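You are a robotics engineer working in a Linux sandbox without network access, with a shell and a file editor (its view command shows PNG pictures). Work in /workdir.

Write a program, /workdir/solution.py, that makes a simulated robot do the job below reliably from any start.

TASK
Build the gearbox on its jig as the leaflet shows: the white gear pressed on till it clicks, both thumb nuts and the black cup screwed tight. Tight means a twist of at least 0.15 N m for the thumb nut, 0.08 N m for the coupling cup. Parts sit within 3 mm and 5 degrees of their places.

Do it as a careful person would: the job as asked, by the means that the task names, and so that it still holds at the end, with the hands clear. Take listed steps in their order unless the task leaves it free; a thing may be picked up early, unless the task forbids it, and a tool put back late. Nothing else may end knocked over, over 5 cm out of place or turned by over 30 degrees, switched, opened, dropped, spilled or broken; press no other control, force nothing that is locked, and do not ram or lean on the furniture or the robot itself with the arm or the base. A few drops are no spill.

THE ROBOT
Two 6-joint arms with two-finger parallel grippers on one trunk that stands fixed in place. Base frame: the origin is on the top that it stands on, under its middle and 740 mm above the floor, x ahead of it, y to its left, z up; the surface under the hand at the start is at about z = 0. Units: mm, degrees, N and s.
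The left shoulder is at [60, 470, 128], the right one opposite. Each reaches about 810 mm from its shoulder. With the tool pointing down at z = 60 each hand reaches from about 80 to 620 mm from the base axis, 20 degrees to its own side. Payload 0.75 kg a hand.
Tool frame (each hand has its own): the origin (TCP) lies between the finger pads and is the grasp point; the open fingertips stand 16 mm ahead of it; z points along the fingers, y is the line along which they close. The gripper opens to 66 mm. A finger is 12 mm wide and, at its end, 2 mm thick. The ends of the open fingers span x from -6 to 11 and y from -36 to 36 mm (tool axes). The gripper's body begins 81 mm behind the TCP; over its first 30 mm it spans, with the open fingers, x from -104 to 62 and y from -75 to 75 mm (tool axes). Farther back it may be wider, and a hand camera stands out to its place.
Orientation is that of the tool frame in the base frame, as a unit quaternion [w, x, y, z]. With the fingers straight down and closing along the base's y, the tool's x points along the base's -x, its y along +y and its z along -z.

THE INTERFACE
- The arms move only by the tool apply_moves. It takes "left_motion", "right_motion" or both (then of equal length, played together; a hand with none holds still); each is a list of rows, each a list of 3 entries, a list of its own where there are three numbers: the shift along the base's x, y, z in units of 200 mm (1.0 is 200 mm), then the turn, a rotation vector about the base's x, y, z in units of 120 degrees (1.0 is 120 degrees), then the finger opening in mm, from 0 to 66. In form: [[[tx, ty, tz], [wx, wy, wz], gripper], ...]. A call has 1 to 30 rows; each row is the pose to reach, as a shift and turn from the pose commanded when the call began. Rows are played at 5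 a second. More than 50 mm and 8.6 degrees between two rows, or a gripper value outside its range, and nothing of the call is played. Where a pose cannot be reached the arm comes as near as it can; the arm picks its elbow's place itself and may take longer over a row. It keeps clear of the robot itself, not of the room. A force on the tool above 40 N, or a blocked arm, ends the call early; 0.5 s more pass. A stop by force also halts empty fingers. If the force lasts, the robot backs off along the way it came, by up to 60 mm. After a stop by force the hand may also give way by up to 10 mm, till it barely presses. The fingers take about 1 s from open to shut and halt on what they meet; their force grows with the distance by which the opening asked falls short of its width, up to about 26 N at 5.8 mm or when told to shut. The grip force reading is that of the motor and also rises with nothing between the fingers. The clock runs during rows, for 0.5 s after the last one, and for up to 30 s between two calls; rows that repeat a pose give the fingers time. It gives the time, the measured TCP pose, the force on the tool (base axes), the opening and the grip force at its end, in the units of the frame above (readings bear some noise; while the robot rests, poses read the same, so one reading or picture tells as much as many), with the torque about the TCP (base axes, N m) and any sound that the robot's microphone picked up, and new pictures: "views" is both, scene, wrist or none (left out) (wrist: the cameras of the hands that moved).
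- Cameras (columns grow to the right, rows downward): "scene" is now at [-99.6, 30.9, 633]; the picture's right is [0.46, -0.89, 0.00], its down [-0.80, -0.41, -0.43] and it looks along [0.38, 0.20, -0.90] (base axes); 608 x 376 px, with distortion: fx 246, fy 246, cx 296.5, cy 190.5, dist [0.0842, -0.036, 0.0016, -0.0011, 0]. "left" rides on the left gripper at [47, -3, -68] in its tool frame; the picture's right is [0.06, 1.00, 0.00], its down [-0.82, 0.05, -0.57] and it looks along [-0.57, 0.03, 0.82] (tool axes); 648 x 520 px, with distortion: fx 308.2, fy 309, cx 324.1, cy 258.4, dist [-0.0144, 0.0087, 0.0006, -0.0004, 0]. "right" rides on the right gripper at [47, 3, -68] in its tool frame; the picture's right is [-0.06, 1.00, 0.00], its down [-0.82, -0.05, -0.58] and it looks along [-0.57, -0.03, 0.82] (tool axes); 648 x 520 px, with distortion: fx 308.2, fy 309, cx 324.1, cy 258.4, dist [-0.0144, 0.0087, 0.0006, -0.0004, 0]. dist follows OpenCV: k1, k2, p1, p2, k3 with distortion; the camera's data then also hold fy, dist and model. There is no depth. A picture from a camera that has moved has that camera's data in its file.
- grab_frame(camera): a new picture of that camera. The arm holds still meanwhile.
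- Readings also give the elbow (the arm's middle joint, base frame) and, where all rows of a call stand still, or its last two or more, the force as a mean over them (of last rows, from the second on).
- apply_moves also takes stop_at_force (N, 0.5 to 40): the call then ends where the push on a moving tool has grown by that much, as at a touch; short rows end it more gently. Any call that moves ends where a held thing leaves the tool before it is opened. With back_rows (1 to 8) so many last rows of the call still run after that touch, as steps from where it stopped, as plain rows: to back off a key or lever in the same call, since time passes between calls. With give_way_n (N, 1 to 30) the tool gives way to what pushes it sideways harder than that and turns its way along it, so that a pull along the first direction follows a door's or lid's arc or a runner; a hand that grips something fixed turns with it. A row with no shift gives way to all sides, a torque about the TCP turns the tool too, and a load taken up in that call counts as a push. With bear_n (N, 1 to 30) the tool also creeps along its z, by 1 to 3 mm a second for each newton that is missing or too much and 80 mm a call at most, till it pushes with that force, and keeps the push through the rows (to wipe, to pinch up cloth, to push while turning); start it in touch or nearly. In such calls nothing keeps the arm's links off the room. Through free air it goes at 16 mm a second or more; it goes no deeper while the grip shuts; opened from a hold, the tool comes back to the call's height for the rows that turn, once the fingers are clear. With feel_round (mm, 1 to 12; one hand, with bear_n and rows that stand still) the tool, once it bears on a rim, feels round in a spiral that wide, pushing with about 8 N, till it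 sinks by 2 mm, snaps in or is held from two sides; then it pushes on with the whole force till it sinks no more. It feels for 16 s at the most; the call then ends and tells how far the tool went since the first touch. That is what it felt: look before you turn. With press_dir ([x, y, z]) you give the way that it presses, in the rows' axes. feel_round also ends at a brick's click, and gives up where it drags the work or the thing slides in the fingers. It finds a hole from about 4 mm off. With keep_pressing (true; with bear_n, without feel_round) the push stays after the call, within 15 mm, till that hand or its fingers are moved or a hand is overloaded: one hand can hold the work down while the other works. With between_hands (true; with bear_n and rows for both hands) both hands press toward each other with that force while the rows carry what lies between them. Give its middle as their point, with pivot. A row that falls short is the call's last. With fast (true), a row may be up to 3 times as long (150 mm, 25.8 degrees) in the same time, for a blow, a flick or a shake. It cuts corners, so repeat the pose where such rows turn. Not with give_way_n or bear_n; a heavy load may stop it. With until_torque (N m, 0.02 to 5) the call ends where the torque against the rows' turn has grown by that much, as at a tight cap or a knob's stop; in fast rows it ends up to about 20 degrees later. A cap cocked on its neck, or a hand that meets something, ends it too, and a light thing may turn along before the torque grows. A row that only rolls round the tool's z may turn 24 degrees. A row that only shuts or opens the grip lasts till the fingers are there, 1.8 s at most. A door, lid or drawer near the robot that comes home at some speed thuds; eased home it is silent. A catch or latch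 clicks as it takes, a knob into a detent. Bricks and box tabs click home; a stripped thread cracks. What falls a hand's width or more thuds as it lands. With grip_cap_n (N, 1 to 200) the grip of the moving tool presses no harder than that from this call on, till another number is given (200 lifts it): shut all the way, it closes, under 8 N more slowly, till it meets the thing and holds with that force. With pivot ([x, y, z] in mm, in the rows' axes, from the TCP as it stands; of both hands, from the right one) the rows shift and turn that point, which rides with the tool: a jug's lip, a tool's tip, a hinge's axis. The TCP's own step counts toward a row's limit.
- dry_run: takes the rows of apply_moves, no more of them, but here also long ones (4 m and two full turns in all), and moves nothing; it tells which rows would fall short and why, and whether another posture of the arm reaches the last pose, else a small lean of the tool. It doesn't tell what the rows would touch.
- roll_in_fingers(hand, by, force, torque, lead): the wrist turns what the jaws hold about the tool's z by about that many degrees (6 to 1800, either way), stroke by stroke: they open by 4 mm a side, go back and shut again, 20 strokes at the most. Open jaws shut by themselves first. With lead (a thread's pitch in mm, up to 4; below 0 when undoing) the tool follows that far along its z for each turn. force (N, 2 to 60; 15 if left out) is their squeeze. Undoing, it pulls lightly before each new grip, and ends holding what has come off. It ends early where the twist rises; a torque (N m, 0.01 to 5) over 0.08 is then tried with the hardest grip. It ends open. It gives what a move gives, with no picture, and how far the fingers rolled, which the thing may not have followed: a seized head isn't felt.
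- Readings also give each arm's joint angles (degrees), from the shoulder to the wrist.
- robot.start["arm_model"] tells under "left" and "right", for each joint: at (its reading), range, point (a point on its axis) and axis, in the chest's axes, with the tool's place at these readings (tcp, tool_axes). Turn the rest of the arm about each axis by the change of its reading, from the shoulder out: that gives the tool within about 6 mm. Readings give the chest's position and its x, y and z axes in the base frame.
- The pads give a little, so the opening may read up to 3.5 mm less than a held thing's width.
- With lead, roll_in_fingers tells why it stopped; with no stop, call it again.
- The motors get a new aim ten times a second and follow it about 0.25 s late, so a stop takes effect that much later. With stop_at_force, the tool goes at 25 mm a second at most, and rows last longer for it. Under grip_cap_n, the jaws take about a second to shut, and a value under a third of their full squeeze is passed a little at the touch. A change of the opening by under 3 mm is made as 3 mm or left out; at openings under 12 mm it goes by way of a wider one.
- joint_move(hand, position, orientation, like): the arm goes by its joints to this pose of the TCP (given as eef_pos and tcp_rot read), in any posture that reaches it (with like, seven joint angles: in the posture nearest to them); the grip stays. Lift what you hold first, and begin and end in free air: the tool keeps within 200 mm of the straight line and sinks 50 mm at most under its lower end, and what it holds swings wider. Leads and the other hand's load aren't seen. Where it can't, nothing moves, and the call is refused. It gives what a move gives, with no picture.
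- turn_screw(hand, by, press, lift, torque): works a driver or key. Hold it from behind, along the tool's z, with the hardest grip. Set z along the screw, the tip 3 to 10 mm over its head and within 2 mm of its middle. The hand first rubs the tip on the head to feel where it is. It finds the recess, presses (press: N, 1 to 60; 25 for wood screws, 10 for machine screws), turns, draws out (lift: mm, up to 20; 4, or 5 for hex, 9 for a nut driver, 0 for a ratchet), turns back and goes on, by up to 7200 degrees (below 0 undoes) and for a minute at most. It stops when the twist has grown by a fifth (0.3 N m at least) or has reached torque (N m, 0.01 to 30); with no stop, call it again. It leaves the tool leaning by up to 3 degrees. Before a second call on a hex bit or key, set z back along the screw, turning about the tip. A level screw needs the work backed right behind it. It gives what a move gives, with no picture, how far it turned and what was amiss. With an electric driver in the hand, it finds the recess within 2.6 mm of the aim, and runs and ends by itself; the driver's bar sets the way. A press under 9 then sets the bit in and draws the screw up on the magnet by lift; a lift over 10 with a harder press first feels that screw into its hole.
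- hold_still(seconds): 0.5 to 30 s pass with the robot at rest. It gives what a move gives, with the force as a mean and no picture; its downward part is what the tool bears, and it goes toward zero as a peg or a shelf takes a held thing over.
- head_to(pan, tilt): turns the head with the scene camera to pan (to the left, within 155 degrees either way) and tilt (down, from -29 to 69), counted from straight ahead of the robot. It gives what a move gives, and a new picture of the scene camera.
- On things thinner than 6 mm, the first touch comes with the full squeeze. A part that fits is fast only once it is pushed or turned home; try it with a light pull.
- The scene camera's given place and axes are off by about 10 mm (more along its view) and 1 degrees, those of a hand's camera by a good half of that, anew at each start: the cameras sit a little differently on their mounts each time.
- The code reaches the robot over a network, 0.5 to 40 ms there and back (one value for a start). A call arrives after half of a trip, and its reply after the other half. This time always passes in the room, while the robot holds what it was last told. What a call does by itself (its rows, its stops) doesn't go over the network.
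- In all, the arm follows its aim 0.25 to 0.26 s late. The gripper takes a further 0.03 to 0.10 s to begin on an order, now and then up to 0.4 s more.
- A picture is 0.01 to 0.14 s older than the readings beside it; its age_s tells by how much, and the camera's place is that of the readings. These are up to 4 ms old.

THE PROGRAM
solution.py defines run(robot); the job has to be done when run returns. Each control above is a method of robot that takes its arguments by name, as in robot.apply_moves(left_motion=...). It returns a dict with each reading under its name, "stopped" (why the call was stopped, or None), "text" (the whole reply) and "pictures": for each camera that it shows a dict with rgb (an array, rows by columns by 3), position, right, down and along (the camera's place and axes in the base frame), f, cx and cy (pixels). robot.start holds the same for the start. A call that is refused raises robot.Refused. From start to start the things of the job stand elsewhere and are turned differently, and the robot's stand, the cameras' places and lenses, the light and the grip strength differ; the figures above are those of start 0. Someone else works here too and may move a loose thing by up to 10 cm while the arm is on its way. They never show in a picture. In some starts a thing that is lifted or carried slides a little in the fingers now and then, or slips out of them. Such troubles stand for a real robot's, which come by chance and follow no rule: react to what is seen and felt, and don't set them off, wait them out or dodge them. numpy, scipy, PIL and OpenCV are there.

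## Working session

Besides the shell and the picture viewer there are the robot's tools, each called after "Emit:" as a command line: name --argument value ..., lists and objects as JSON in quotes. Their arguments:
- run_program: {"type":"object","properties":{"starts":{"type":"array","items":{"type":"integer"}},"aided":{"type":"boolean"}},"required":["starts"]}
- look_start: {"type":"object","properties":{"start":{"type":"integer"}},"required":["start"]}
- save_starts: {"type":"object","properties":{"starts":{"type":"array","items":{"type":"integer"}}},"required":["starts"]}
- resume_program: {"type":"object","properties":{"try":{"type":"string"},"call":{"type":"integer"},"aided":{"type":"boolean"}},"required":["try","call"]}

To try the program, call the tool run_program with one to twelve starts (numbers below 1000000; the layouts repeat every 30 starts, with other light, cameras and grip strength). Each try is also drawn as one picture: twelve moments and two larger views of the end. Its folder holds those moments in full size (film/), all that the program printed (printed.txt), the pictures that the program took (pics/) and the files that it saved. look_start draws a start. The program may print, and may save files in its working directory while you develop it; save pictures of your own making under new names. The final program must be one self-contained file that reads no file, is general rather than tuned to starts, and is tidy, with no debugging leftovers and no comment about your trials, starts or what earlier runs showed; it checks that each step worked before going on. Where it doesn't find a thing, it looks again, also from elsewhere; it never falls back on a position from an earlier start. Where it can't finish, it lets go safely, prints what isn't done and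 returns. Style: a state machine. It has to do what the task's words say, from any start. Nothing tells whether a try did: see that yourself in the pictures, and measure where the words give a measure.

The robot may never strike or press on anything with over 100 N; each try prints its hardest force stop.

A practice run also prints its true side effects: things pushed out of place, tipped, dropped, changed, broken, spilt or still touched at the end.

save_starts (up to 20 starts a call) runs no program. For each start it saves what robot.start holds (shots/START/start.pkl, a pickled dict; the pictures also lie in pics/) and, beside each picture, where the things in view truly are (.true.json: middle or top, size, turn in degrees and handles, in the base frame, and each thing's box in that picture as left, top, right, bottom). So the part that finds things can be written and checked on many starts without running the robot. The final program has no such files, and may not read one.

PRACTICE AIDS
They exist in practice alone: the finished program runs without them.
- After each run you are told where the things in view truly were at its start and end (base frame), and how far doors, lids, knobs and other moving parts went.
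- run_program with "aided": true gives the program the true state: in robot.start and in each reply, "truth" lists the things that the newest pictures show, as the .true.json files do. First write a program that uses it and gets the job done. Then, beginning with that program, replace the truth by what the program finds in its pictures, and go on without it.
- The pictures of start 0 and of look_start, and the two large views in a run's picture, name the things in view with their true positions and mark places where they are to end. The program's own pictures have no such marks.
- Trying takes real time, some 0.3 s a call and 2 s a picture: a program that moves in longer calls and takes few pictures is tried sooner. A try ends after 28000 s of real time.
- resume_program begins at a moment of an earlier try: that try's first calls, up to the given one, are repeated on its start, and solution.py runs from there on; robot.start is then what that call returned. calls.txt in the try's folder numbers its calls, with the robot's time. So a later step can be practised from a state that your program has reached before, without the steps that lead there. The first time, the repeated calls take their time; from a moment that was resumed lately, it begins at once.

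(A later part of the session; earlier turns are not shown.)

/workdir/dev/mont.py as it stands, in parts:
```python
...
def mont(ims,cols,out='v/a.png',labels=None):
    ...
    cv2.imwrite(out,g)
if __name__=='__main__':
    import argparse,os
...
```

Emit:
run_program --starts '[0,3,7,10]' --aided true

```text
start 0: the program ran to its end; ended at 51 s after 29 calls; force stops 0; side effects: none; picture: runs/005_start0/film.png
truly, at the start (base frame, mm): sealed bearing middle [465.0, 271.0, 4.0], turned 163.0 degrees; sealed bearing middle [279.0, 496.0, 4.0], turned -120.0 degrees; sealed bearing middle [282.0, 46.0, 4.0], turned -81.0 degrees; sealed bearing middle [384.0, 72.0, 4.0], turned -101.0 degrees; input shaft middle [410.0, 445.0, 43.0], turned -90.0 degrees; geared output shaft middle [194.0, 297.0, 29.0], turned -163.0 degrees; bearing bridge middle [172.0, -83.0, 6.0], turned -98.0 degrees; gear spacer middle [248.0, 147.0, 4.0], turned 73.0 degrees; thumb nut middle [200.0, 369.0, 7.0], turned 26.0 degrees; thumb nut middle [337.0, 355.0, 7.0], turned 131.0 degrees; drive gear middle [217.0, 80.0, 5.0], turned -170.0 degrees; coupling cup middle [239.0, -55.0, 14.0], turned -79.0 degrees; yellow-ringed slick tyre middle [425.0, -306.0, 24.0], turned -90.0 degrees; car leaflet middle [626.0, -470.0, 133.0], turned -90.0 degrees; engine cowl middle [335.0, -310.0, 18.0], turned -90.0 degrees; red-ringed slick tyre middle [425.0, -230.0, 24.0], turned -90.0 degrees
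truly, at the end (base frame, mm): sealed bearing middle [279.0, 496.0, 4.0], turned -120.0 degrees; sealed bearing middle [282.0, 46.0, 4.0], turned -81.0 degrees; sealed bearing middle [384.0, 72.0, 4.0], turned -101.0 degrees; input shaft middle [410.0, 445.0, 43.0], turned -90.0 degrees; geared output shaft middle [194.0, 297.0, 29.0], turned -163.0 degrees; bearing bridge middle [172.0, -83.0, 6.0], turned -98.0 degrees; gear spacer middle [248.0, 147.0, 4.0], turned 73.0 degrees; thumb nut middle [200.0, 369.0, 7.0], turned 26.0 degrees; thumb nut middle [337.0, 355.0, 7.0], turned 131.0 degrees; drive gear middle [217.0, 80.0, 5.0], turned -170.0 degrees; coupling cup middle [239.0, -55.0, 14.0], turned -79.0 degrees; yellow-ringed slick tyre middle [425.0, -306.0, 24.0], turned -90.0 degrees; car leaflet middle [626.0, -470.0, 133.0], turned -90.0 degrees; engine cowl middle [335.0, -310.0, 18.0], turned -90.0 degrees; red-ringed slick tyre middle [425.0, -230.0, 24.0], turned -90.0 degrees; left side pod middle [321.0, -225.0, 12.0], turned -90.0 degrees
83.30576801300049

start 3: the program ran to its end; ended at 51 s after 29 calls; force stops 0; side effects: none; picture: runs/005_start3/film.png
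truly, at the start (base frame, mm): sealed bearing middle [414.0, 330.0, 4.0], turned -3.0 degrees; sealed bearing middle [198.0, 168.0, 4.0], turned 65.0 degrees; sealed bearing middle [455.0, 158.0, 4.0], turned -102.0 degrees; sealed bearing middle [235.0, 417.0, 4.0], turned -131.0 degrees; input shaft middle [410.0, 495.0, 43.0], turned -90.0 degrees; geared output shaft middle [325.0, 428.0, 29.0], turned 163.0 degrees; bearing bridge middle [361.0, 37.0, 6.0], turned -179.0 degrees; gear spacer middle [173.0, 300.0, 4.0], turned -122.0 degrees; thumb nut middle [445.0, 258.0, 7.0], turned -16.0 degrees; thumb nut middle [184.0, 85.0, 7.0], turned 152.0 degrees; drive gear middle [234.0, 312.0, 5.0], turned -71.0 degrees; coupling cup middle [520.0, -46.0, 14.0], turned 12.0 degrees; car leaflet middle [626.0, -420.0, 133.0], turned -90.0 degrees; yellow-ringed slick tyre middle [425.0, -256.0, 24.0], turned -90.0 degrees; engine cowl middle [335.0, -260.0, 18.0], turned -90.0 degrees; gearbox leaflet middle [589.0, 301.0, 133.0], turned -92.0 degrees
truly, at the end (base frame, mm): sealed bearing middle [198.0, 168.0, 4.0], turned 65.0 degrees; sealed bearing middle [455.0, 158.0, 4.0], turned -102.0 degrees; sealed bearing middle [235.0, 417.0, 4.0], turned -131.0 degrees; input shaft middle [410.0, 495.0, 43.0], turned -90.0 degrees; geared output shaft middle [325.0, 428.0, 29.0], turned 163.0 degrees; bearing bridge middle [361.0, 37.0, 6.0], turned -179.0 degrees; gear spacer middle [173.0, 300.0, 4.0], turned -122.0 degrees; thumb nut middle [445.0, 258.0, 7.0], turned -16.0 degrees; thumb nut middle [184.0, 85.0, 7.0], turned 152.0 degrees; drive gear middle [234.0, 312.0, 5.0], turned -71.0 degrees; coupling cup middle [520.0, -46.0, 14.0], turned 12.0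 degrees; car leaflet middle [626.0, -420.0, 133.0], turned -90.0 degrees; yellow-ringed slick tyre middle [425.0, -256.0, 24.0], turned -90.0 degrees; engine cowl middle [335.0, -260.0, 18.0], turned -90.0 degrees; red-ringed slick tyre middle [425.0, -180.0, 24.0], turned -90.0 degrees; front aerofoil middle [239.0, -215.0, 8.0], turned -90.0 degrees
83.39502000808716

start 7: the program ran to its end; ended at 51 s after 29 calls; force stops 0; side effects: none; picture: runs/005_start7/film.png
truly, at the start (base frame, mm): sealed bearing middle [294.0, 56.0, 4.0], turned -85.0 degrees; sealed bearing middle [460.0, 374.0, 4.0], turned -90.0 degrees; sealed bearing middle [230.0, 185.0, 4.0], turned -29.0 degrees; sealed bearing middle [336.0, 362.0, 4.0], turned -110.0 degrees; input shaft middle [410.0, 445.0, 43.0], turned -90.0 degrees; geared output shaft middle [119.0, 358.0, 29.0], turned 88.0 degrees; bearing bridge middle [396.0, -111.0, 6.0], turned 126.0 degrees; gear spacer middle [285.0, 256.0, 4.0], turned -8.0 degrees; thumb nut middle [420.0, 264.0, 7.0], turned 91.0 degrees; thumb nut middle [184.0, 286.0, 7.0], turned 55.0 degrees; drive gear middle [384.0, 61.0, 5.0], turned 0.0 degrees; coupling cup middle [429.0, 22.0, 14.0], turned 90.0 degrees; yellow-ringed slick tyre middle [425.0, -306.0, 24.0], turned -90.0 degrees; car leaflet middle [626.0, -470.0, 133.0], turned -90.0 degrees; engine cowl middle [335.0, -310.0, 18.0], turned -90.0 degrees; red-ringed slick tyre middle [425.0, -230.0, 24.0], turned -90.0 degrees
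truly, at the end (base frame, mm): sealed bearing middle [294.0, 56.0, 4.0], turned -85.0 degrees; sealed bearing middle [460.0, 374.0, 4.0], turned -90.0 degrees; sealed bearing middle [230.0, 185.0, 4.0], turned -29.0 degrees; sealed bearing middle [336.0, 362.0, 4.0], turned -110.0 degrees; input shaft middle [410.0, 445.0, 43.0], turned -90.0 degrees; geared output shaft middle [119.0, 358.0, 29.0], turned 88.0 degrees; bearing bridge middle [396.0, -111.0, 6.0], turned 126.0 degrees; thumb nut middle [184.0, 286.0, 7.0], turned 55.0 degrees; drive gear middle [384.0, 61.0, 5.0], turned 0.0 degrees; coupling cup middle [429.0, 22.0, 14.0], turned 90.0 degrees; yellow-ringed slick tyre middle [425.0, -306.0, 24.0], turned -90.0 degrees; car leaflet middle [626.0, -470.0, 133.0], turned -90.0 degrees; engine cowl middle [335.0, -310.0, 18.0], turned -90.0 degrees; red-ringed slick tyre middle [425.0, -230.0, 24.0], turned -90.0 degrees; left side pod middle [321.0, -225.0, 12.0], turned -90.0 degrees; front aerofoil middle [239.0, -265.0, 8.0], turned -90.0 degrees
83.312819480896

start 10: the program ran to its end; ended at 52 s after 29 calls; force stops 0; side effects: none; picture: runs/005_start10/film.png
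truly, at the start (base frame, mm): sealed bearing middle [225.0, 324.0, 4.0], turned -97.0 degrees; sealed bearing middle [325.0, 503.0, 4.0], turned 40.0 degrees; sealed bearing middle [410.0, 97.0, 4.0], turned 96.0 degrees; sealed bearing middle [334.0, 398.0, 4.0], turned 176.0 degrees; input shaft middle [410.0, 445.0, 43.0], turned -90.0 degrees; geared output shaft middle [393.0, 205.0, 29.0], turned -29.0 degrees; bearing bridge middle [309.0, -41.0, 6.0], turned 65.0 degrees; gear spacer middle [386.0, -32.0, 4.0], turned 37.0 degrees; thumb nut middle [183.0, 221.0, 7.0], turned 91.0 degrees; thumb nut middle [412.0, 17.0, 7.0], turned -72.0 degrees; drive gear middle [219.0, 152.0, 5.0], turned -173.0 degrees; coupling cup middle [304.0, 350.0, 14.0], turned 178.0 degrees; yellow-ringed slick tyre middle [425.0, -306.0, 24.0], turned -90.0 degrees; car leaflet middle [626.0, -470.0, 133.0], turned -90.0 degrees; engine cowl middle [335.0, -310.0, 18.0], turned -90.0 degrees; red-ringed slick tyre middle [425.0, -230.0, 24.0], turned -90.0 degrees
truly, at the end (base frame, mm): sealed bearing middle [225.0, 324.0, 4.0], turned -97.0 degrees; sealed bearing middle [325.0, 503.0, 4.0], turned 40.0 degrees; sealed bearing middle [410.0, 97.0, 4.0], turned 96.0 degrees; sealed bearing middle [334.0, 398.0, 4.0], turned 176.0 degrees; input shaft middle [410.0, 445.0, 43.0], turned -90.0 degrees; geared output shaft middle [411.0, 186.0, 26.0], turned -26.0 degrees; bearing bridge middle [309.0, -41.0, 6.0], turned 65.0 degrees; gear spacer middle [386.0, -32.0, 4.0], turned 37.0 degrees; thumb nut middle [183.0, 221.0, 7.0], turned 91.0 degrees; thumb nut middle [412.0, 17.0, 7.0], turned -72.0 degrees; drive gear middle [219.0, 152.0, 5.0], turned -173.0 degrees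; coupling cup middle [304.0, 350.0, 14.0], turned 178.0 degrees; yellow-ringed slick tyre middle [425.0, -306.0, 24.0], turned -90.0 degrees; car leaflet middle [626.0, -470.0, 133.0], turned -90.0 degrees; engine cowl middle [335.0, -310.0, 18.0], turned -90.0 degrees; red-ringed slick tyre middle [425.0, -230.0, 24.0], turned -90.0 degrees
79.52316761016846
```

```bash
cd /workdir; ls runs; cat runs/00[5-9]*/printed.txt; df -h . | tail -1; which gcc g++ cc; python3 -c "import numba" ; python3 -c "import matplotlib; print(matplotlib.__version__)"; python3 --version
```

```text
002_start1
004_start0
005_start0
005_start10
005_start3
005_start7
83.30576801300049
79.52316761016846
83.39502000808716
83.312819480896
/dev/vda        252G  1.7G   80G   3% /
Python 3.13.15which: no gcc in (/usr/local/sbin:/usr/local/bin:/usr/sbin:/usr/bin:/sbin:/bin)
which: no g++ in (/usr/local/sbin:/usr/local/bin:/usr/sbin:/usr/bin:/sbin:/bin)
which: no cc in (/usr/local/sbin:/usr/local/bin:/usr/sbin:/usr/bin:/sbin:/bin)
Traceback (most recent call last):
  File "<string>", line 1, in <module>
    import numba
ModuleNotFoundError: No module named 'numba'
Traceback (most recent call last):
  File "<string>", line 1, in <module>
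    import matplotlib; print(matplotlib.__version__)
    ^^^^^^^^^^^^^^^^^
ModuleNotFoundError: No module named 'matplotlib'
```

```bash
cd /workdir && ls runs/005_start0 runs/005_start0/pics | head -20; cat > /tmp/m.py <<'E'
import sys,pickle,cv2;sys.path.insert(0,'dev')
from mont import mont
log=pickle.load(open('runs/005_start0/log.pkl','rb'))
ims=[cv2.resize(d['pictures']['left']['rgb'][:,:,::-1],None,fx=.5,fy=.5,interpolation=cv2.INTER_AREA) for d in log]
mont(ims,6,labels=list(range(len(ims))))
E
python3 /tmp/m.py
```

```text
runs/005_start0:
calls.txt
film
film.png
log.pkl
pics
printed.txt
solution.py

runs/005_start0/pics:
000_left.json
000_left.png
000_right.json
000_right.png
000_scene.json
000_scene.png
002_left.json
002_left.png
003_left.json
003_left.png
```

View /workdir/v/a.png

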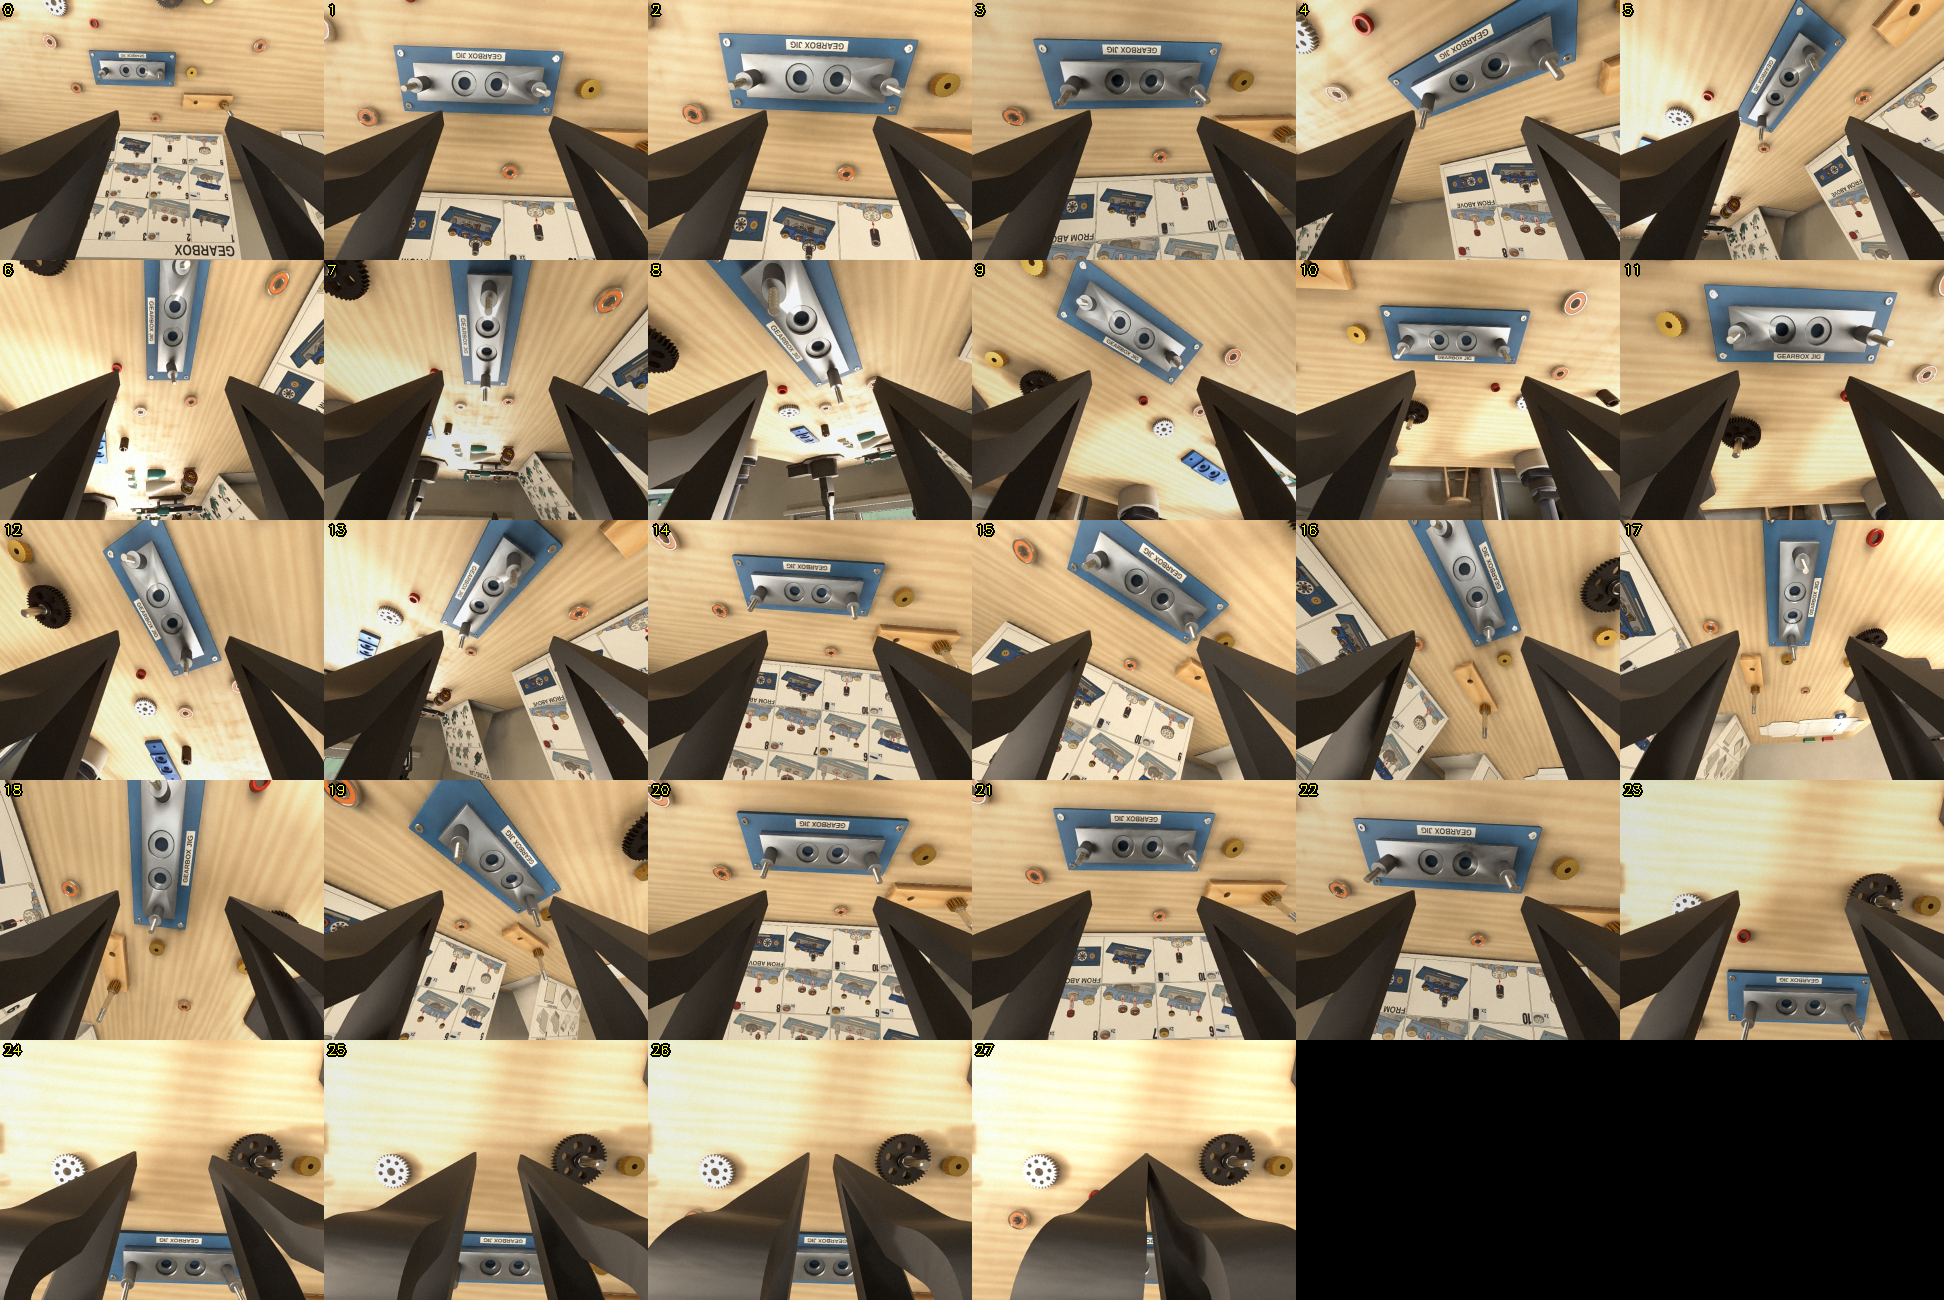

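```bash
cd /workdir && cat > /tmp/m.py <<'E'
import sys,pickle,cv2;sys.path.insert(0,'dev')
import numpy as np
from mont import mont
log=pickle.load(open('runs/005_start0/log.pkl','rb'))
ims=[]
for k in (2,11,22,14):
    im=log[k]['pictures']['left']['rgb'][40:250,110:590,::-1]
    im=cv2.resize(im,None,fx=2,fy=2,interpolation=cv2.INTER_CUBIC)
    ims.append(im)
mont(ims,2)
E
python3 /tmp/m.py
```

```text
(no output)
```

View /workdir/v/a.png

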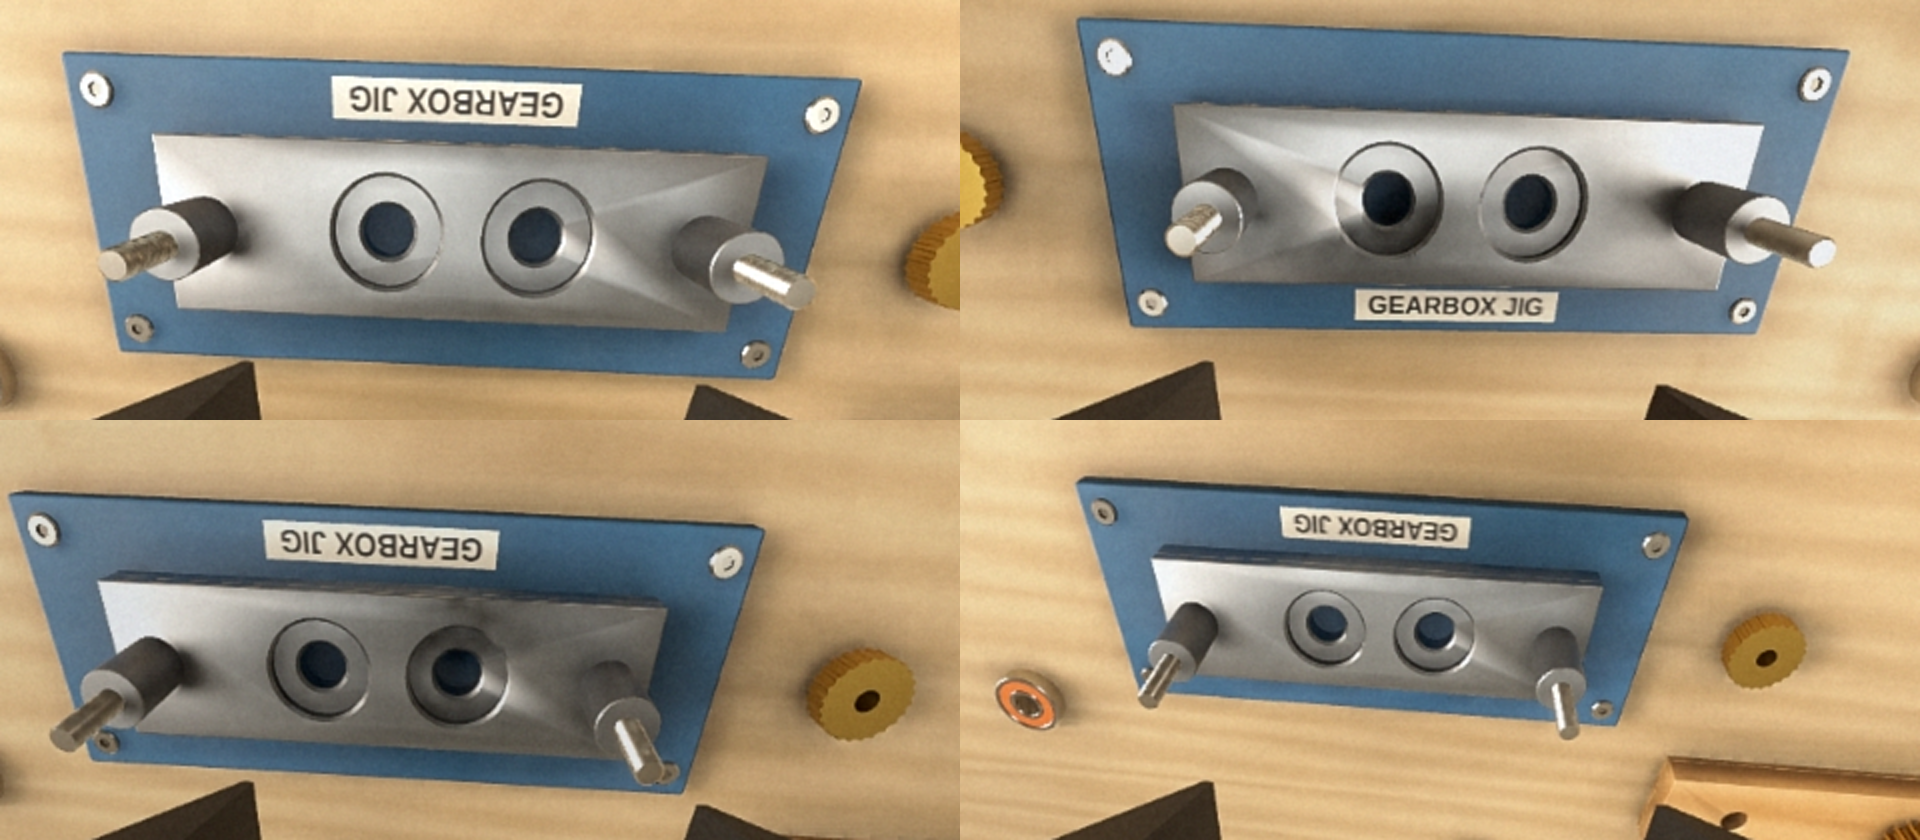

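```bash
cd /workdir && cat > /tmp/ba.py <<'E'
import sys,pickle,cv2
import numpy as np
from scipy.optimize import least_squares
from scipy.spatial.transform import Rotation as Rot
np.set_printoptions(precision=2,suppress=True,linewidth=150)
log=pickle.load(open('runs/005_start0/log.pkl','rb'))
N=None
C=[(-1,-1),(-1,1),(1,1),(1,-1)]
obs={2:((0,0),0,dict(plate=[(63,52),(862,80),(775,379),(120,350)],base=[(152,134),(767,157),(727,332),(178,307)],label=[(331,76),(582,85),(577,127),(334,118)],pock=[(387,231),(538,238)],tip=[(113,264),(798,293)],sh=[(165,243),(747,268)],scr=[(96,89),(822,115),(755,354),(139,327)])),
11:((960,0),1,dict(plate=[(1077,19),(1850,51),(1757,333),(1131,326)],base=[(1173,103),(1764,125),(1719,289),(1196,281)],label=[(1355,289),(1557,293),(1555,321),(1356,319)],pock=[(1389,198),(1532,204)],tip=[(1182,240),(1822,251)],sh=[(1208,220),(1760,228)],scr=[(1113,56),(1816,84),(1743,311),(1152,302)])),
22:((0,420),0,dict(plate=[(8,495),(765,531),(683,794),(92,760)],base=[(99,581),(668,608),N,(137,731)],label=[(263,520),(499,531),(495,570),(267,559)],pock=[(319,669),(457,675)],tip=[(64,739),(650,772)],sh=[(113,698),(627,724)],scr=[(43,529),(726,563),N,(104,741)])),
14:((960,420),0,dict(plate=[(1075,485),(1688,520),(1618,726),N],base=[(1151,559),(1601,586),N,N],label=[(1280,506),(1471,518),(1468,549),(1283,537)],pock=[(1325,627),(1434,635)],tip=[(1148,698),(1568,730)],sh=[(1172,655),(1561,683)],scr=[(1103,511),(1656,545),(1602,710),N]))}
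names='px py pz bx by bz l0 l1 ly ky ty tz sz cx cy cz'.split()
g0=np.array([42,95,6,22,72,18,-37,-26,30,17.5,60,75,45,33,86,8.])
def res(x):
    g=dict(zip(names,x[:16]));r=[(g['pz']-6)*10]
    for i,(k,(off,fl,o)) in enumerate(obs.items()):
        p=log[k]['pictures']['left'];R=np.array([p['right'],p['down'],p['along']]).T
        d=x[19+6*i:25+6*i];R=Rot.from_rotvec(np.radians(d[3:])).as_matrix()@R;c=p['position']+d[:3]-x[16:19]
        r+=list(d[:3]/3)+list(d[3:]/3)
        K=np.array([[p['f'],0,p['cx']],[0,p['fy'],p['cy']],[0,0,1]])
        for n,l in o.items():
            for j,u in enumerate(l):
                if u is None: continue
                if len(l)==4: a,b=C[(j+2*fl)%4]
                else: a=0;b=[-1,1][(j+fl)%2]
                P={'plate':[a*g['px'],b*g['py'],g['pz']],'base':[a*g['bx'],b*g['by'],g['bz']],'label':[g['l0'] if a<0 else g['l1'],b*g['ly'],g['pz']],'pock':[0,b*g['ky'],g['bz']],'tip':[0,b*g['ty'],g['tz']],'sh':[0,b*g['ty'],g['sz']],'scr':[a*g['cx'],b*g['cy'],g['cz']]}[n]
                q=cv2.projectPoints((R.T@(np.array(P)-c))[None],np.zeros(3),np.zeros(3),K,p['dist'])[0].ravel()
                r+=list((q-((np.array(u)-off)/2+[110,40]))/.5)
    return np.array(r)
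s=least_squares(res,np.r_[g0,340,220,0,np.zeros(24)])
print(dict(zip(names,s.x[:16].round(2).tolist())),s.x[16:19]);print(s.x[19:].reshape(4,6));print(np.std(s.fun))
E
python3 /tmp/ba.py
```

```text
{'px': 34.24, 'py': 87.1, 'pz': 6.0, 'bx': 18.92, 'by': 66.41, 'bz': 14.46, 'l0': -31.53, 'l1': -23.27, 'ly': 27.4, 'ky': 17.24, 'ty': 56.19, 'tz': 59.63, 'sz': 39.04, 'cx': 27.51, 'cy': 80.61, 'cz': 6.37} [335.35 226.87  21.37]
[[-4.92 -1.16  1.39 -0.47 -0.25 -1.44]
 [ 3.73  7.61  0.72  0.22 -0.05 -1.77]
 [-2.23 -3.29  0.37 -0.08 -0.47 -1.49]
 [ 3.43 -3.17 -2.49  0.04  0.01 -1.63]]
2.153452000868414
```

```bash
cd /workdir && cat > dev/geo.py <<'E'
import pickle,cv2,numpy as np
from scipy.spatial.transform import Rotation as Rot
np.set_printoptions(precision=2,suppress=True,linewidth=170)
def rv(v): return Rot.from_rotvec(np.radians(v)).as_matrix()
def tovec(R): return np.degrees(Rot.from_matrix(R).as_rotvec())
def q2R(q): return Rot.from_quat([q[1],q[2],q[3],q[0]]).as_matrix()
def pose(R=np.eye(3),p=(0,0,0)):
    T=np.eye(4);T[:3,:3]=R;T[:3,3]=p;return T
inv=np.linalg.inv
def ap(T,P): return np.asarray(P)@T[:3,:3].T+T[:3,3]
def campose(p):
    R=Rot.from_matrix(np.array([p['right'],p['down'],p['along']]).T).as_matrix();return pose(R,p['position'])
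def intr(p): return np.array([p['f'],p['fy'],p['cx'],p['cy'],*p['dist'][:4]])
def proj(K,P):
    x=P[...,0]/P[...,2];y=P[...,1]/P[...,2];r=x*x+y*y;k=1+K[4]*r+K[5]*r*r
    return np.stack([K[0]*(x*k+2*K[6]*x*y+K[7]*(r+2*x*x))+K[2],K[1]*(y*k+K[6]*(r+2*y*y)+2*K[7]*x*y)+K[3]],-1)
def ray(K,u):
    u=np.asarray(u,float).reshape(-1,1,2)
    x=cv2.undistortPoints(u,np.array([[K[0],0,K[2]],[0,K[1],K[3]],[0,0,1]]),np.r_[K[4:8],0]).reshape(-1,2)
    return np.c_[x,np.ones(len(x))]
def profiles(img,u,n,L,step=.5):
    s=np.arange(-L-1,L+1.01,step);t=np.c_[-n[:,1],n[:,0]];acc=0
    for o in(-1,0,1):
        q=(u[:,None]+s[None,:,None]*n[:,None]+o*t[:,None]).astype(np.float32)
        acc=acc+cv2.remap(img,q[...,0],q[...,1],cv2.INTER_CUBIC,borderMode=cv2.BORDER_REPLICATE)
    return s,acc/3
def edges(img,u,n,L):
    s,pr=profiles(img,u,n,L)
    g=pr[:,2:]-pr[:,:-2];g=np.linalg.norm(g,axis=2) if g.ndim==3 else g;s=s[1:-1]
    k=np.argmax(g[:,1:-1],1)+1;i=np.arange(len(u));a,b,c=g[i,k-1],g[i,k],g[i,k+1]
    ok=(b>=a)&(b>=c)
    return s[k]+.5*np.clip(.5*(a-c)/np.minimum(a-2*b+c,-1e-6),-1,1),b*ok
E
cat > dev/ba2.py <<'E'
import sys;sys.path.insert(0,'dev')
from geo import *
from mont import mont
from scipy.optimize import least_squares
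from scipy.sparse import lil_matrix
G={'px': 34.24, 'py': 87.1, 'pz': 5.8, 'bx': 18.92, 'by': 66.41, 'bz': 14.46, 'l0': -31.53, 'l1': -23.27, 'ly': 27.4, 'ky': 17.24, 'ty': 56.19, 'tz': 59.63, 'sz': 39.04, 'cx': 27.51, 'cy': 80.61, 'cz': 6.8,'kr':12.9,'hr':6.7,'hz':11.5,'tr':2.8,'sr':7.2,'cr':3.6,'orr':10.7}
G={k:v*1.04 for k,v in G.items()}
def line(a,b,n):
    a=np.array(a,float);b=np.array(b,float);t=np.linspace(.06,.94,n)[:,None];return a+(b-a)*t,np.tile((b-a)/np.linalg.norm(b-a),(n,1))
def circ(c,r,n):
    t=np.arange(n)*2*np.pi/n;return np.array(c)+r*np.c_[np.cos(t),np.sin(t),0*t],np.c_[-np.sin(t),np.cos(t),0*t]
def model(g,eye):
    o=[]
    def rect(x0,x1,y0,y1,z0,z1,tag,n):
        o.append((*line([x1,y0,z0 if eye[0]>x1 else z1],[x1,y1,z0 if eye[0]>x1 else z1],2*n),tag))
        o.append((*line([x0,y1,z0 if eye[0]<x0 else z1],[x0,y0,z0 if eye[0]<x0 else z1],2*n),tag))
        o.append((*line([x1,y1,z0 if eye[1]>y1 else z1],[x0,y1,z0 if eye[1]>y1 else z1],n),tag))
        o.append((*line([x0,y0,z0 if eye[1]<y0 else z1],[x1,y0,z0 if eye[1]<y0 else z1],n),tag))
    rect(-g['px'],g['px'],-g['py'],g['py'],0,g['pz'],0,10)
    rect(g['l0'],g['l1'],-g['ly'],g['ly'],g['pz'],g['pz'],1,4)
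    rect(-g['bx'],g['bx'],-g['by'],g['by'],g['bz'],g['bz'],2,6)
    for s in(-1,1):
        o.append((*circ([0,s*g['ky'],g['bz']],g['kr'],14),3))
        o.append((*circ([0,s*g['ky'],g['hz']],g['hr'],12),4))
        o.append((*circ([0,s*g['ty'],g['tz']],g['tr'],10),5))
        o.append((*circ([0,s*g['ty'],g['sz']],g['sr'],14),6))
        for a in(-1,1): o.append((*circ([a*g['cx'],s*g['cy'],g['cz']],g['cr'],8),7))
    return np.vstack([x[0] for x in o]),np.vstack([x[1] for x in o]),np.concatenate([[x[2]]*len(x[0]) for x in o])
def visible(g,P,eye):
    d=eye-P;d/=np.linalg.norm(d,axis=1)[:,None];Q=P[:,None]+d[:,None]*np.arange(1,90,1.)[None,:,None]
    r=np.hypot(Q[...,0],abs(Q[...,1])-g['ty']);z=Q[...,2]
    return ~(((r<g['sr']+1)&(z<g['sz']))|((r<g['tr']+1)&(z<g['tz']))|((abs(Q[...,0])<g['bx']+1)&(abs(Q[...,1])<g['by']+1)&(z<g['bz']))).any(1)
def fingermask(log):
    m=np.max([d['pictures']['left']['rgb'].max(2) for d in log if d['tag']=='jig'],0)<150
    return cv2.dilate(m.astype(np.uint8),np.ones((13,13)))>0
def match(v,P,Tn,L,img):
    Ti=inv(v['T']);u=proj(v['K'],ap(Ti,P));t=proj(v['K'],ap(Ti,P+Tn*.1))-u;t/=np.linalg.norm(t,axis=1)[:,None];n=np.c_[t[:,1],-t[:,0]]
    d,s=edges(img,u,n,L);ui=np.clip(u.round().astype(int),0,[647,519])
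    ok=(s>12)&(u>4).all(1)&(u<[643,515]).all(1)&~v['mask'][ui[:,1],ui[:,0]]
    return u+n*d[:,None],n,ok
def step(T,x): return pose(rv(x[3:])@T[:3,:3],T[:3,3]+x[:3])
def fitview(v,g,Ls):
    for L in Ls:
        eye=v['T'][:3,3];P,Tn,tag=model(g,eye)
        m,n,ok=match(v,P,Tn,L,v['blue'] if L>4 else v['img']);ok&=visible(g,P,eye)
        if L>4: ok&=tag==0
        s=least_squares(lambda x:np.r_[((proj(v['K'],ap(inv(step(v['T'],x)),P[ok]))-m[ok])*n[ok]).sum(1),x[:3]/100,x[3:]/(1 if L>4 else 10)],np.zeros(6),loss='cauchy',f_scale=L/6)
        v['T']=step(v['T'],s.x)
    return np.median(abs(s.fun))
if __name__=='__main__':
    V=[];runs=[0,3,7,10];B=[]
    for ri,st in enumerate(runs):
        log=pickle.load(open(f'runs/005_start{st}/log.pkl','rb'));mask=fingermask(log)
        s=[t for t in log[0]['truth'] if t['name']=='input shaft'][0]['centre'];J=np.array([s[0]-70,s[1]-225,0.])
        B.append(np.array([t['centre'] for t in log[0]['truth'] if t['name']=='sealed bearing'])+[0,0,4]-J)
        for k,d in enumerate(log):
            if d['tag'] not in('jig','start'):continue
            p=d['pictures']['left'];img=p['rgb'].astype(np.float32)
            bl=(img[...,2]-img[...,0])/(img[...,2]+img[...,0]+10)
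            v=dict(run=ri,k=k,img=img,blue=cv2.GaussianBlur(np.clip(bl*1500,-50,150),(0,0),1),K=intr(p),T=pose(p=-J)@campose(p),mask=mask,J=J)
            n,lab,stt,cen=cv2.connectedComponentsWithStats((bl>.08).astype(np.uint8));u=proj(v['K'],ap(inv(v['T']),[0,0,0]))
            j=1+np.argmax(stt[1:,4]*(np.linalg.norm(cen[1:]-u,axis=1)<90));hull=cv2.convexHull(np.argwhere(lab==j)[:,::-1].astype(np.int32))
            v['blue']=cv2.GaussianBlur(cv2.fillConvexPoly(np.zeros(bl.shape,np.float32),hull,200),(0,0),1)
            v['e']=fitview(v,G,[35,20,10,5,3,2,2]);del v['blue']
            if v['e']<.5:V.append(v)
            else: print('drop',st,k,v['e'])
    names=list(G);ng=len(names);nr=len(runs);RP=np.zeros((nr,8));K0=V[0]['K'].copy()
    def bm(g,ri,rp):
        o=[circ(rv([0,0,rp[2]])@(b+[rp[0],rp[1],0]),g['orr'],10) for b in B[ri]];return np.vstack([x[0] for x in o]),np.vstack([x[1] for x in o])
    def KK(rp): return K0*[1+rp[3]/100,1+rp[3]/100+rp[7]/100,1,1,1,1,1,1]+[0,0,rp[4],rp[5],rp[6]/100,0,0,0]
    for it in range(9):
        for v in V:
            v['eye']=v['T'][:3,3].copy();P,Tn,tag=model(G,v['eye']);m,n,ok=match(v,P,Tn,2,v['img']);ok&=visible(G,P,v['eye'])
            im=v['img'];org=cv2.GaussianBlur((im[...,0]-im[...,1])/(im[...,0]+10)*500,(0,0),.5)
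            Pb,Tb=bm(G,v['run'],RP[v['run']]);m2,n2,ok2=match(v,Pb,Tb,[14,10,6,4,2,2,2,2,2][it],org)
            ok2&=(np.linalg.norm(Pb-v['eye'],axis=1)<2*v['eye'][2])
            v['m'],v['n'],v['ok']=np.vstack([m,m2]),np.vstack([n,n2]),np.r_[ok,ok2]
        N=ng+8*nr+6*len(V);H=np.zeros((N,N));b=np.zeros(N);allr=[]
        for i,v in enumerate(V):
            def f(x):
                g={k:G[k]+x[j] for j,k in enumerate(names)};rp=RP[v['run']]+x[ng:ng+8]
                P=np.vstack([model(g,v['eye'])[0],bm(g,v['run'],rp)[0]])[v['ok']]
                return ((proj(KK(rp),ap(inv(step(v['T'],x[ng+8:])),P))-v['m'][v['ok']])*v['n'][v['ok']]).sum(1)
            x=np.zeros(ng+14);r=f(x);Jm=np.array([(f(x+e*1e-4)-r)/1e-4 for e in np.eye(ng+14)]).T
            sc=np.r_[np.full(len(tag),.4),np.full(40,[8,5,3,1,.5,.4,.4,.4,.4][it])][v['ok']]
            w=1/(1+(r/sc)**2);idx=np.r_[np.arange(ng),ng+8*v['run']+np.arange(8),ng+8*nr+6*i+np.arange(6)]
            H[np.ix_(idx,idx)]+=Jm.T@(Jm*w[:,None]);b[idx]-=Jm.T@(w*r);allr+=list(r)
        x=np.linalg.solve(H+np.eye(N)*1e-2,b)
        G={k:G[k]+x[j] for j,k in enumerate(names)};RP+=x[ng:ng+8*nr].reshape(nr,8)
        for i,v in enumerate(V): v['T']=step(v['T'],x[ng+8*nr+6*i:][:6]);v['K']=KK(RP[v['run']])
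        print(it,np.median(np.abs(allr)),G['py'])
    print({k:round(float(x),2) for k,x in G.items()});print(RP)
    pickle.dump(([{k:v[k] for k in('run','k','T','K','J')} for v in V],G,RP),open('dev/ba2.pkl','wb'))
    ims=[]
    for v in V[2::15]:
        im=cv2.resize(v['img'][:330,:,::-1].astype(np.uint8),None,fx=1.5,fy=1.5);P=np.vstack([model(G,v['eye'])[0],bm(G,v['run'],RP[v['run']])[0]])
        for u,o in zip(proj(v['K'],ap(inv(v['T']),P)),v['ok']):
            if abs(u).max()<2000: cv2.circle(im,tuple(((u+.5)*1.5).astype(int)),1,(0,255,0) if o else (0,0,255),-1)
        ims.append(im)
    mont(ims[:4],2)
E
time python3 dev/ba2.py
```

```text
drop 0 2 0.666424234003347
drop 0 3 0.607642915856978
drop 0 7 0.5909526933678189
drop 0 14 0.6560560208046071
drop 0 15 0.5999855610497153
drop 0 20 0.602978433574389
drop 0 21 0.519396109374052
drop 0 22 0.594546121253051
drop 3 2 0.5991650090665983
drop 3 15 0.544696036632569
drop 3 19 0.8010432767264071
drop 3 20 0.7948704490820567
drop 3 21 0.6419997186785711
drop 3 22 0.5961817246230505
drop 7 2 0.5156150101183798
drop 7 3 0.6450938677577079
drop 7 10 0.5144605710328529
drop 7 18 0.5050970584080158
drop 7 19 0.5116824807098259
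drop 7 20 0.6806317302143715
drop 7 21 0.5952140879499839
drop 7 22 0.7680015612480318
drop 10 15 0.5792330100871561
drop 10 18 0.6627469083079255
drop 10 20 0.5116233817268458
drop 10 21 0.6356498927977157
drop 10 22 0.5556416060049284
0 0.4575770068913778 92.95518873880361
1 0.539105169475075 93.6648521669842
2 0.5211829114705382 94.1227795475969
3 0.46430088579656215 94.50059636275736
4 0.3916235640645142 94.77540023442444
5 0.34861630201337046 95.019695671721
6 0.32752838730812595 95.21307859450519
7 0.3067453578114617 95.31875951848359
8 0.2923834174871475 95.38911864896812
{'px': 37.79, 'py': 95.39, 'pz': 8.13, 'bx': 20.74, 'by': 72.19, 'bz': 19.16, 'l0': -34.63, 'l1': -25.43, 'ly': 29.94, 'ky': 19.11, 'ty': 61.22, 'tz': 67.69, 'sz': 45.3, 'cx': 29.99, 'cy': 87.76, 'cz': 9.96, 'kr': 14.09, 'hr': 6.97, 'hz': 11.96, 'tr': 2.6, 'sr': 7.35, 'cr': 3.44, 'orr': 11.08}
[[ 5.33 -0.12 -0.15 -0.35  1.4   1.1   0.15 -0.13]
 [ 5.29 -0.16 -0.07  0.45  0.35  1.9  -0.3  -0.1 ]
 [ 5.03 -0.1   0.06  0.09  0.37  2.91 -0.22 -0.13]
 [ 3.33  0.8   0.45  0.16 -1.63 -5.26  1.18  0.07]]/workdir/dev/ba2.py:38: RuntimeWarning: invalid value encountered in cast
  d,s=edges(img,u,n,L);ui=np.clip(u.round().astype(int),0,[647,519])

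real	0m22.957s
user	0m22.899s
sys	0m0.260s
```

View /workdir/v/a.png

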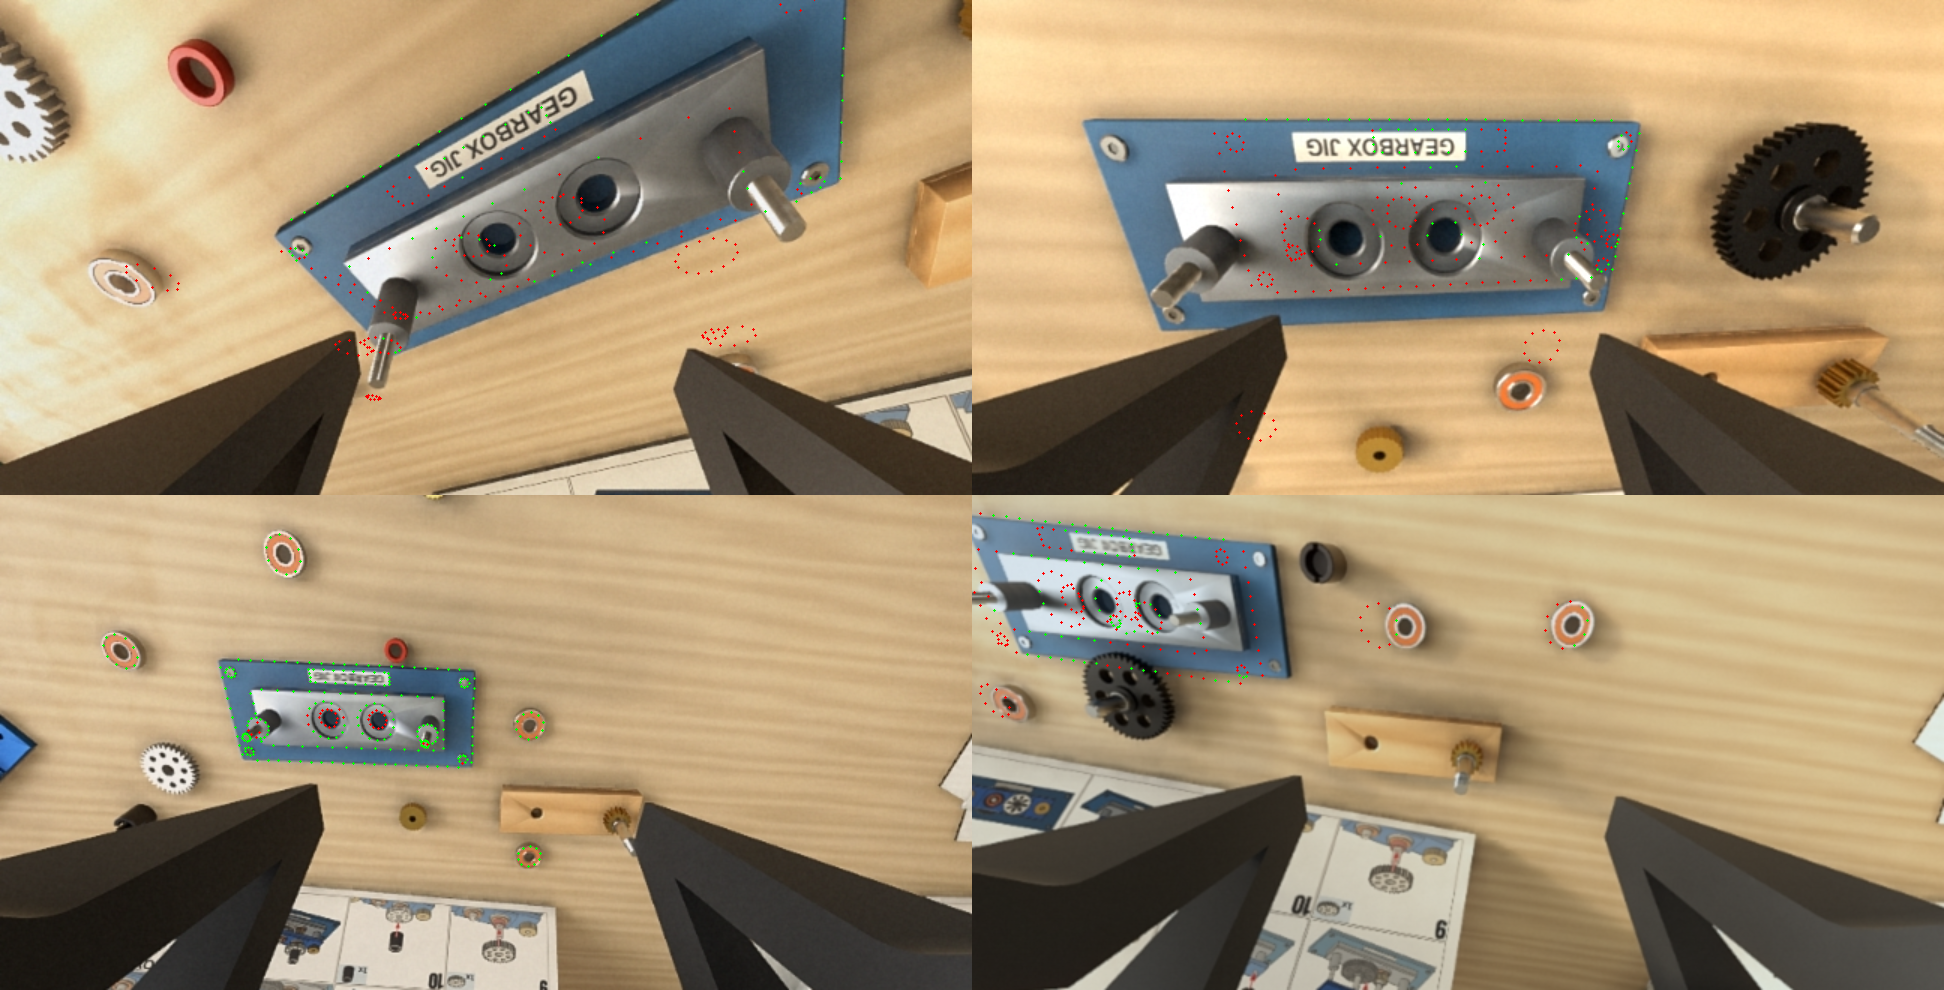

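```bash
cd /workdir && python3 - <<'E'
s=open('dev/ba2.py').read()
s=s.replace("G={k:v*1.04 for k,v in G.items()}","G={'px': 37.79, 'py': 95.39, 'pz': 8.13, 'bx': 20.74, 'by': 72.19, 'bz': 19.16, 'l0': -34.63, 'l1': -25.43, 'ly': 29.94, 'ky': 19.11, 'ty': 61.22, 'tz': 67.69, 'sz': 45.3, 'cx': 29.99, 'cy': 87.76, 'cz': 9.96, 'kr': 14.09, 'hr': 6.97, 'hz': 15, 'tr': 2.9, 'sr': 7.8, 'cr': 3.8, 'orr': 11.08}")
s=s.replace("s[0]-70","s[0]-65")
s=s.replace("    return np.median(abs(s.fun))","    return 1-(abs(s.fun)<.7).sum()/max(100,(visible(g,P,eye)&v['in']).sum())")
s=s.replace("    return u+n*d[:,None],n,ok","    v['in']=(u>4).all(1)&(u<[643,515]).all(1)&~v['mask'][ui[:,1],ui[:,0]]\n    return u+n*d[:,None],n,ok")
s=s.replace("x[:3]/100,x[3:]/(1 if L>4 else 10)],np.zeros(6),loss='cauchy',f_scale=L/6)","x[:3]/30,x[3:]/(1 if L>4 else 10)],np.zeros(6),loss='soft_l1',f_scale=L/6)")
s=s.replace("[14,10,6,4,2,2,2,2,2]","[6,4,3,2,2,2,2,2,2]").replace("[8,5,3,1,.5,.4,.4,.4,.4]","[3,2,1,1,.5,.4,.4,.4,.4]")
open('dev/ba2.py','w').write(s)
E
time python3 dev/ba2.py 2>&1 | tail -32
```

```text
drop 3 4 0.7696335078534031
drop 3 7 0.5421052631578948
drop 3 8 0.7611940298507462
drop 3 10 0.6494845360824743
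drop 3 14 0.7303921568627452
drop 3 18 0.6799999999999999
drop 3 19 0.8860103626943006
drop 7 4 0.7611111111111111
drop 7 14 0.6038647342995169
drop 10 2 0.6683937823834196
drop 10 3 0.7454545454545455
drop 10 4 0.7712765957446809
drop 10 6 0.6148648648648649
drop 10 7 0.5028571428571429
drop 10 8 0.6687898089171975
drop 10 12 0.7704081632653061
drop 10 14 0.5023923444976077
drop 10 18 0.7112676056338028
0 0.3745124563574984 95.7545430150445
1 0.32644960284232194 95.91978473611695
2 0.30010812729597924 96.0307062016704
3 0.28626789152624166 96.04550154292701
4 0.27802312374115645 96.11137068777536
5 0.2663882523775032 96.14478595902827
6 0.25602127611634706 96.1580038319699
7 0.246838405728309 96.16362878946126
8 0.2405168265104363 96.17462351283888
{'px': 38.16, 'py': 96.17, 'pz': 7.4, 'bx': 20.92, 'by': 72.71, 'bz': 19.05, 'l0': -34.88, 'l1': -25.63, 'ly': 29.82, 'ky': 20.86, 'ty': 61.75, 'tz': 67.4, 'sz': 44.82, 'cx': 30.23, 'cy': 88.36, 'cz': 9.36, 'kr': 13.94, 'hr': 6.97, 'hz': 15.0, 'tr': 2.66, 'sr': 7.46, 'cr': 3.46, 'orr': 8.13}
[[ 3.02 -0.35  1.14  0.38 -0.38 -2.13  0.56  0.04]
 [ 5.45  0.12  0.09  0.58 -0.34 -0.57  0.29  0.05]
 [ 5.42  0.33  0.48  0.47 -0.33 -1.05  0.37  0.03]
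 [ 4.84  0.31 -0.3   0.45 -0.23 -2.61  0.49  0.19]]
real	0m23.092s
user	0m23.063s
sys	0m0.259s
```

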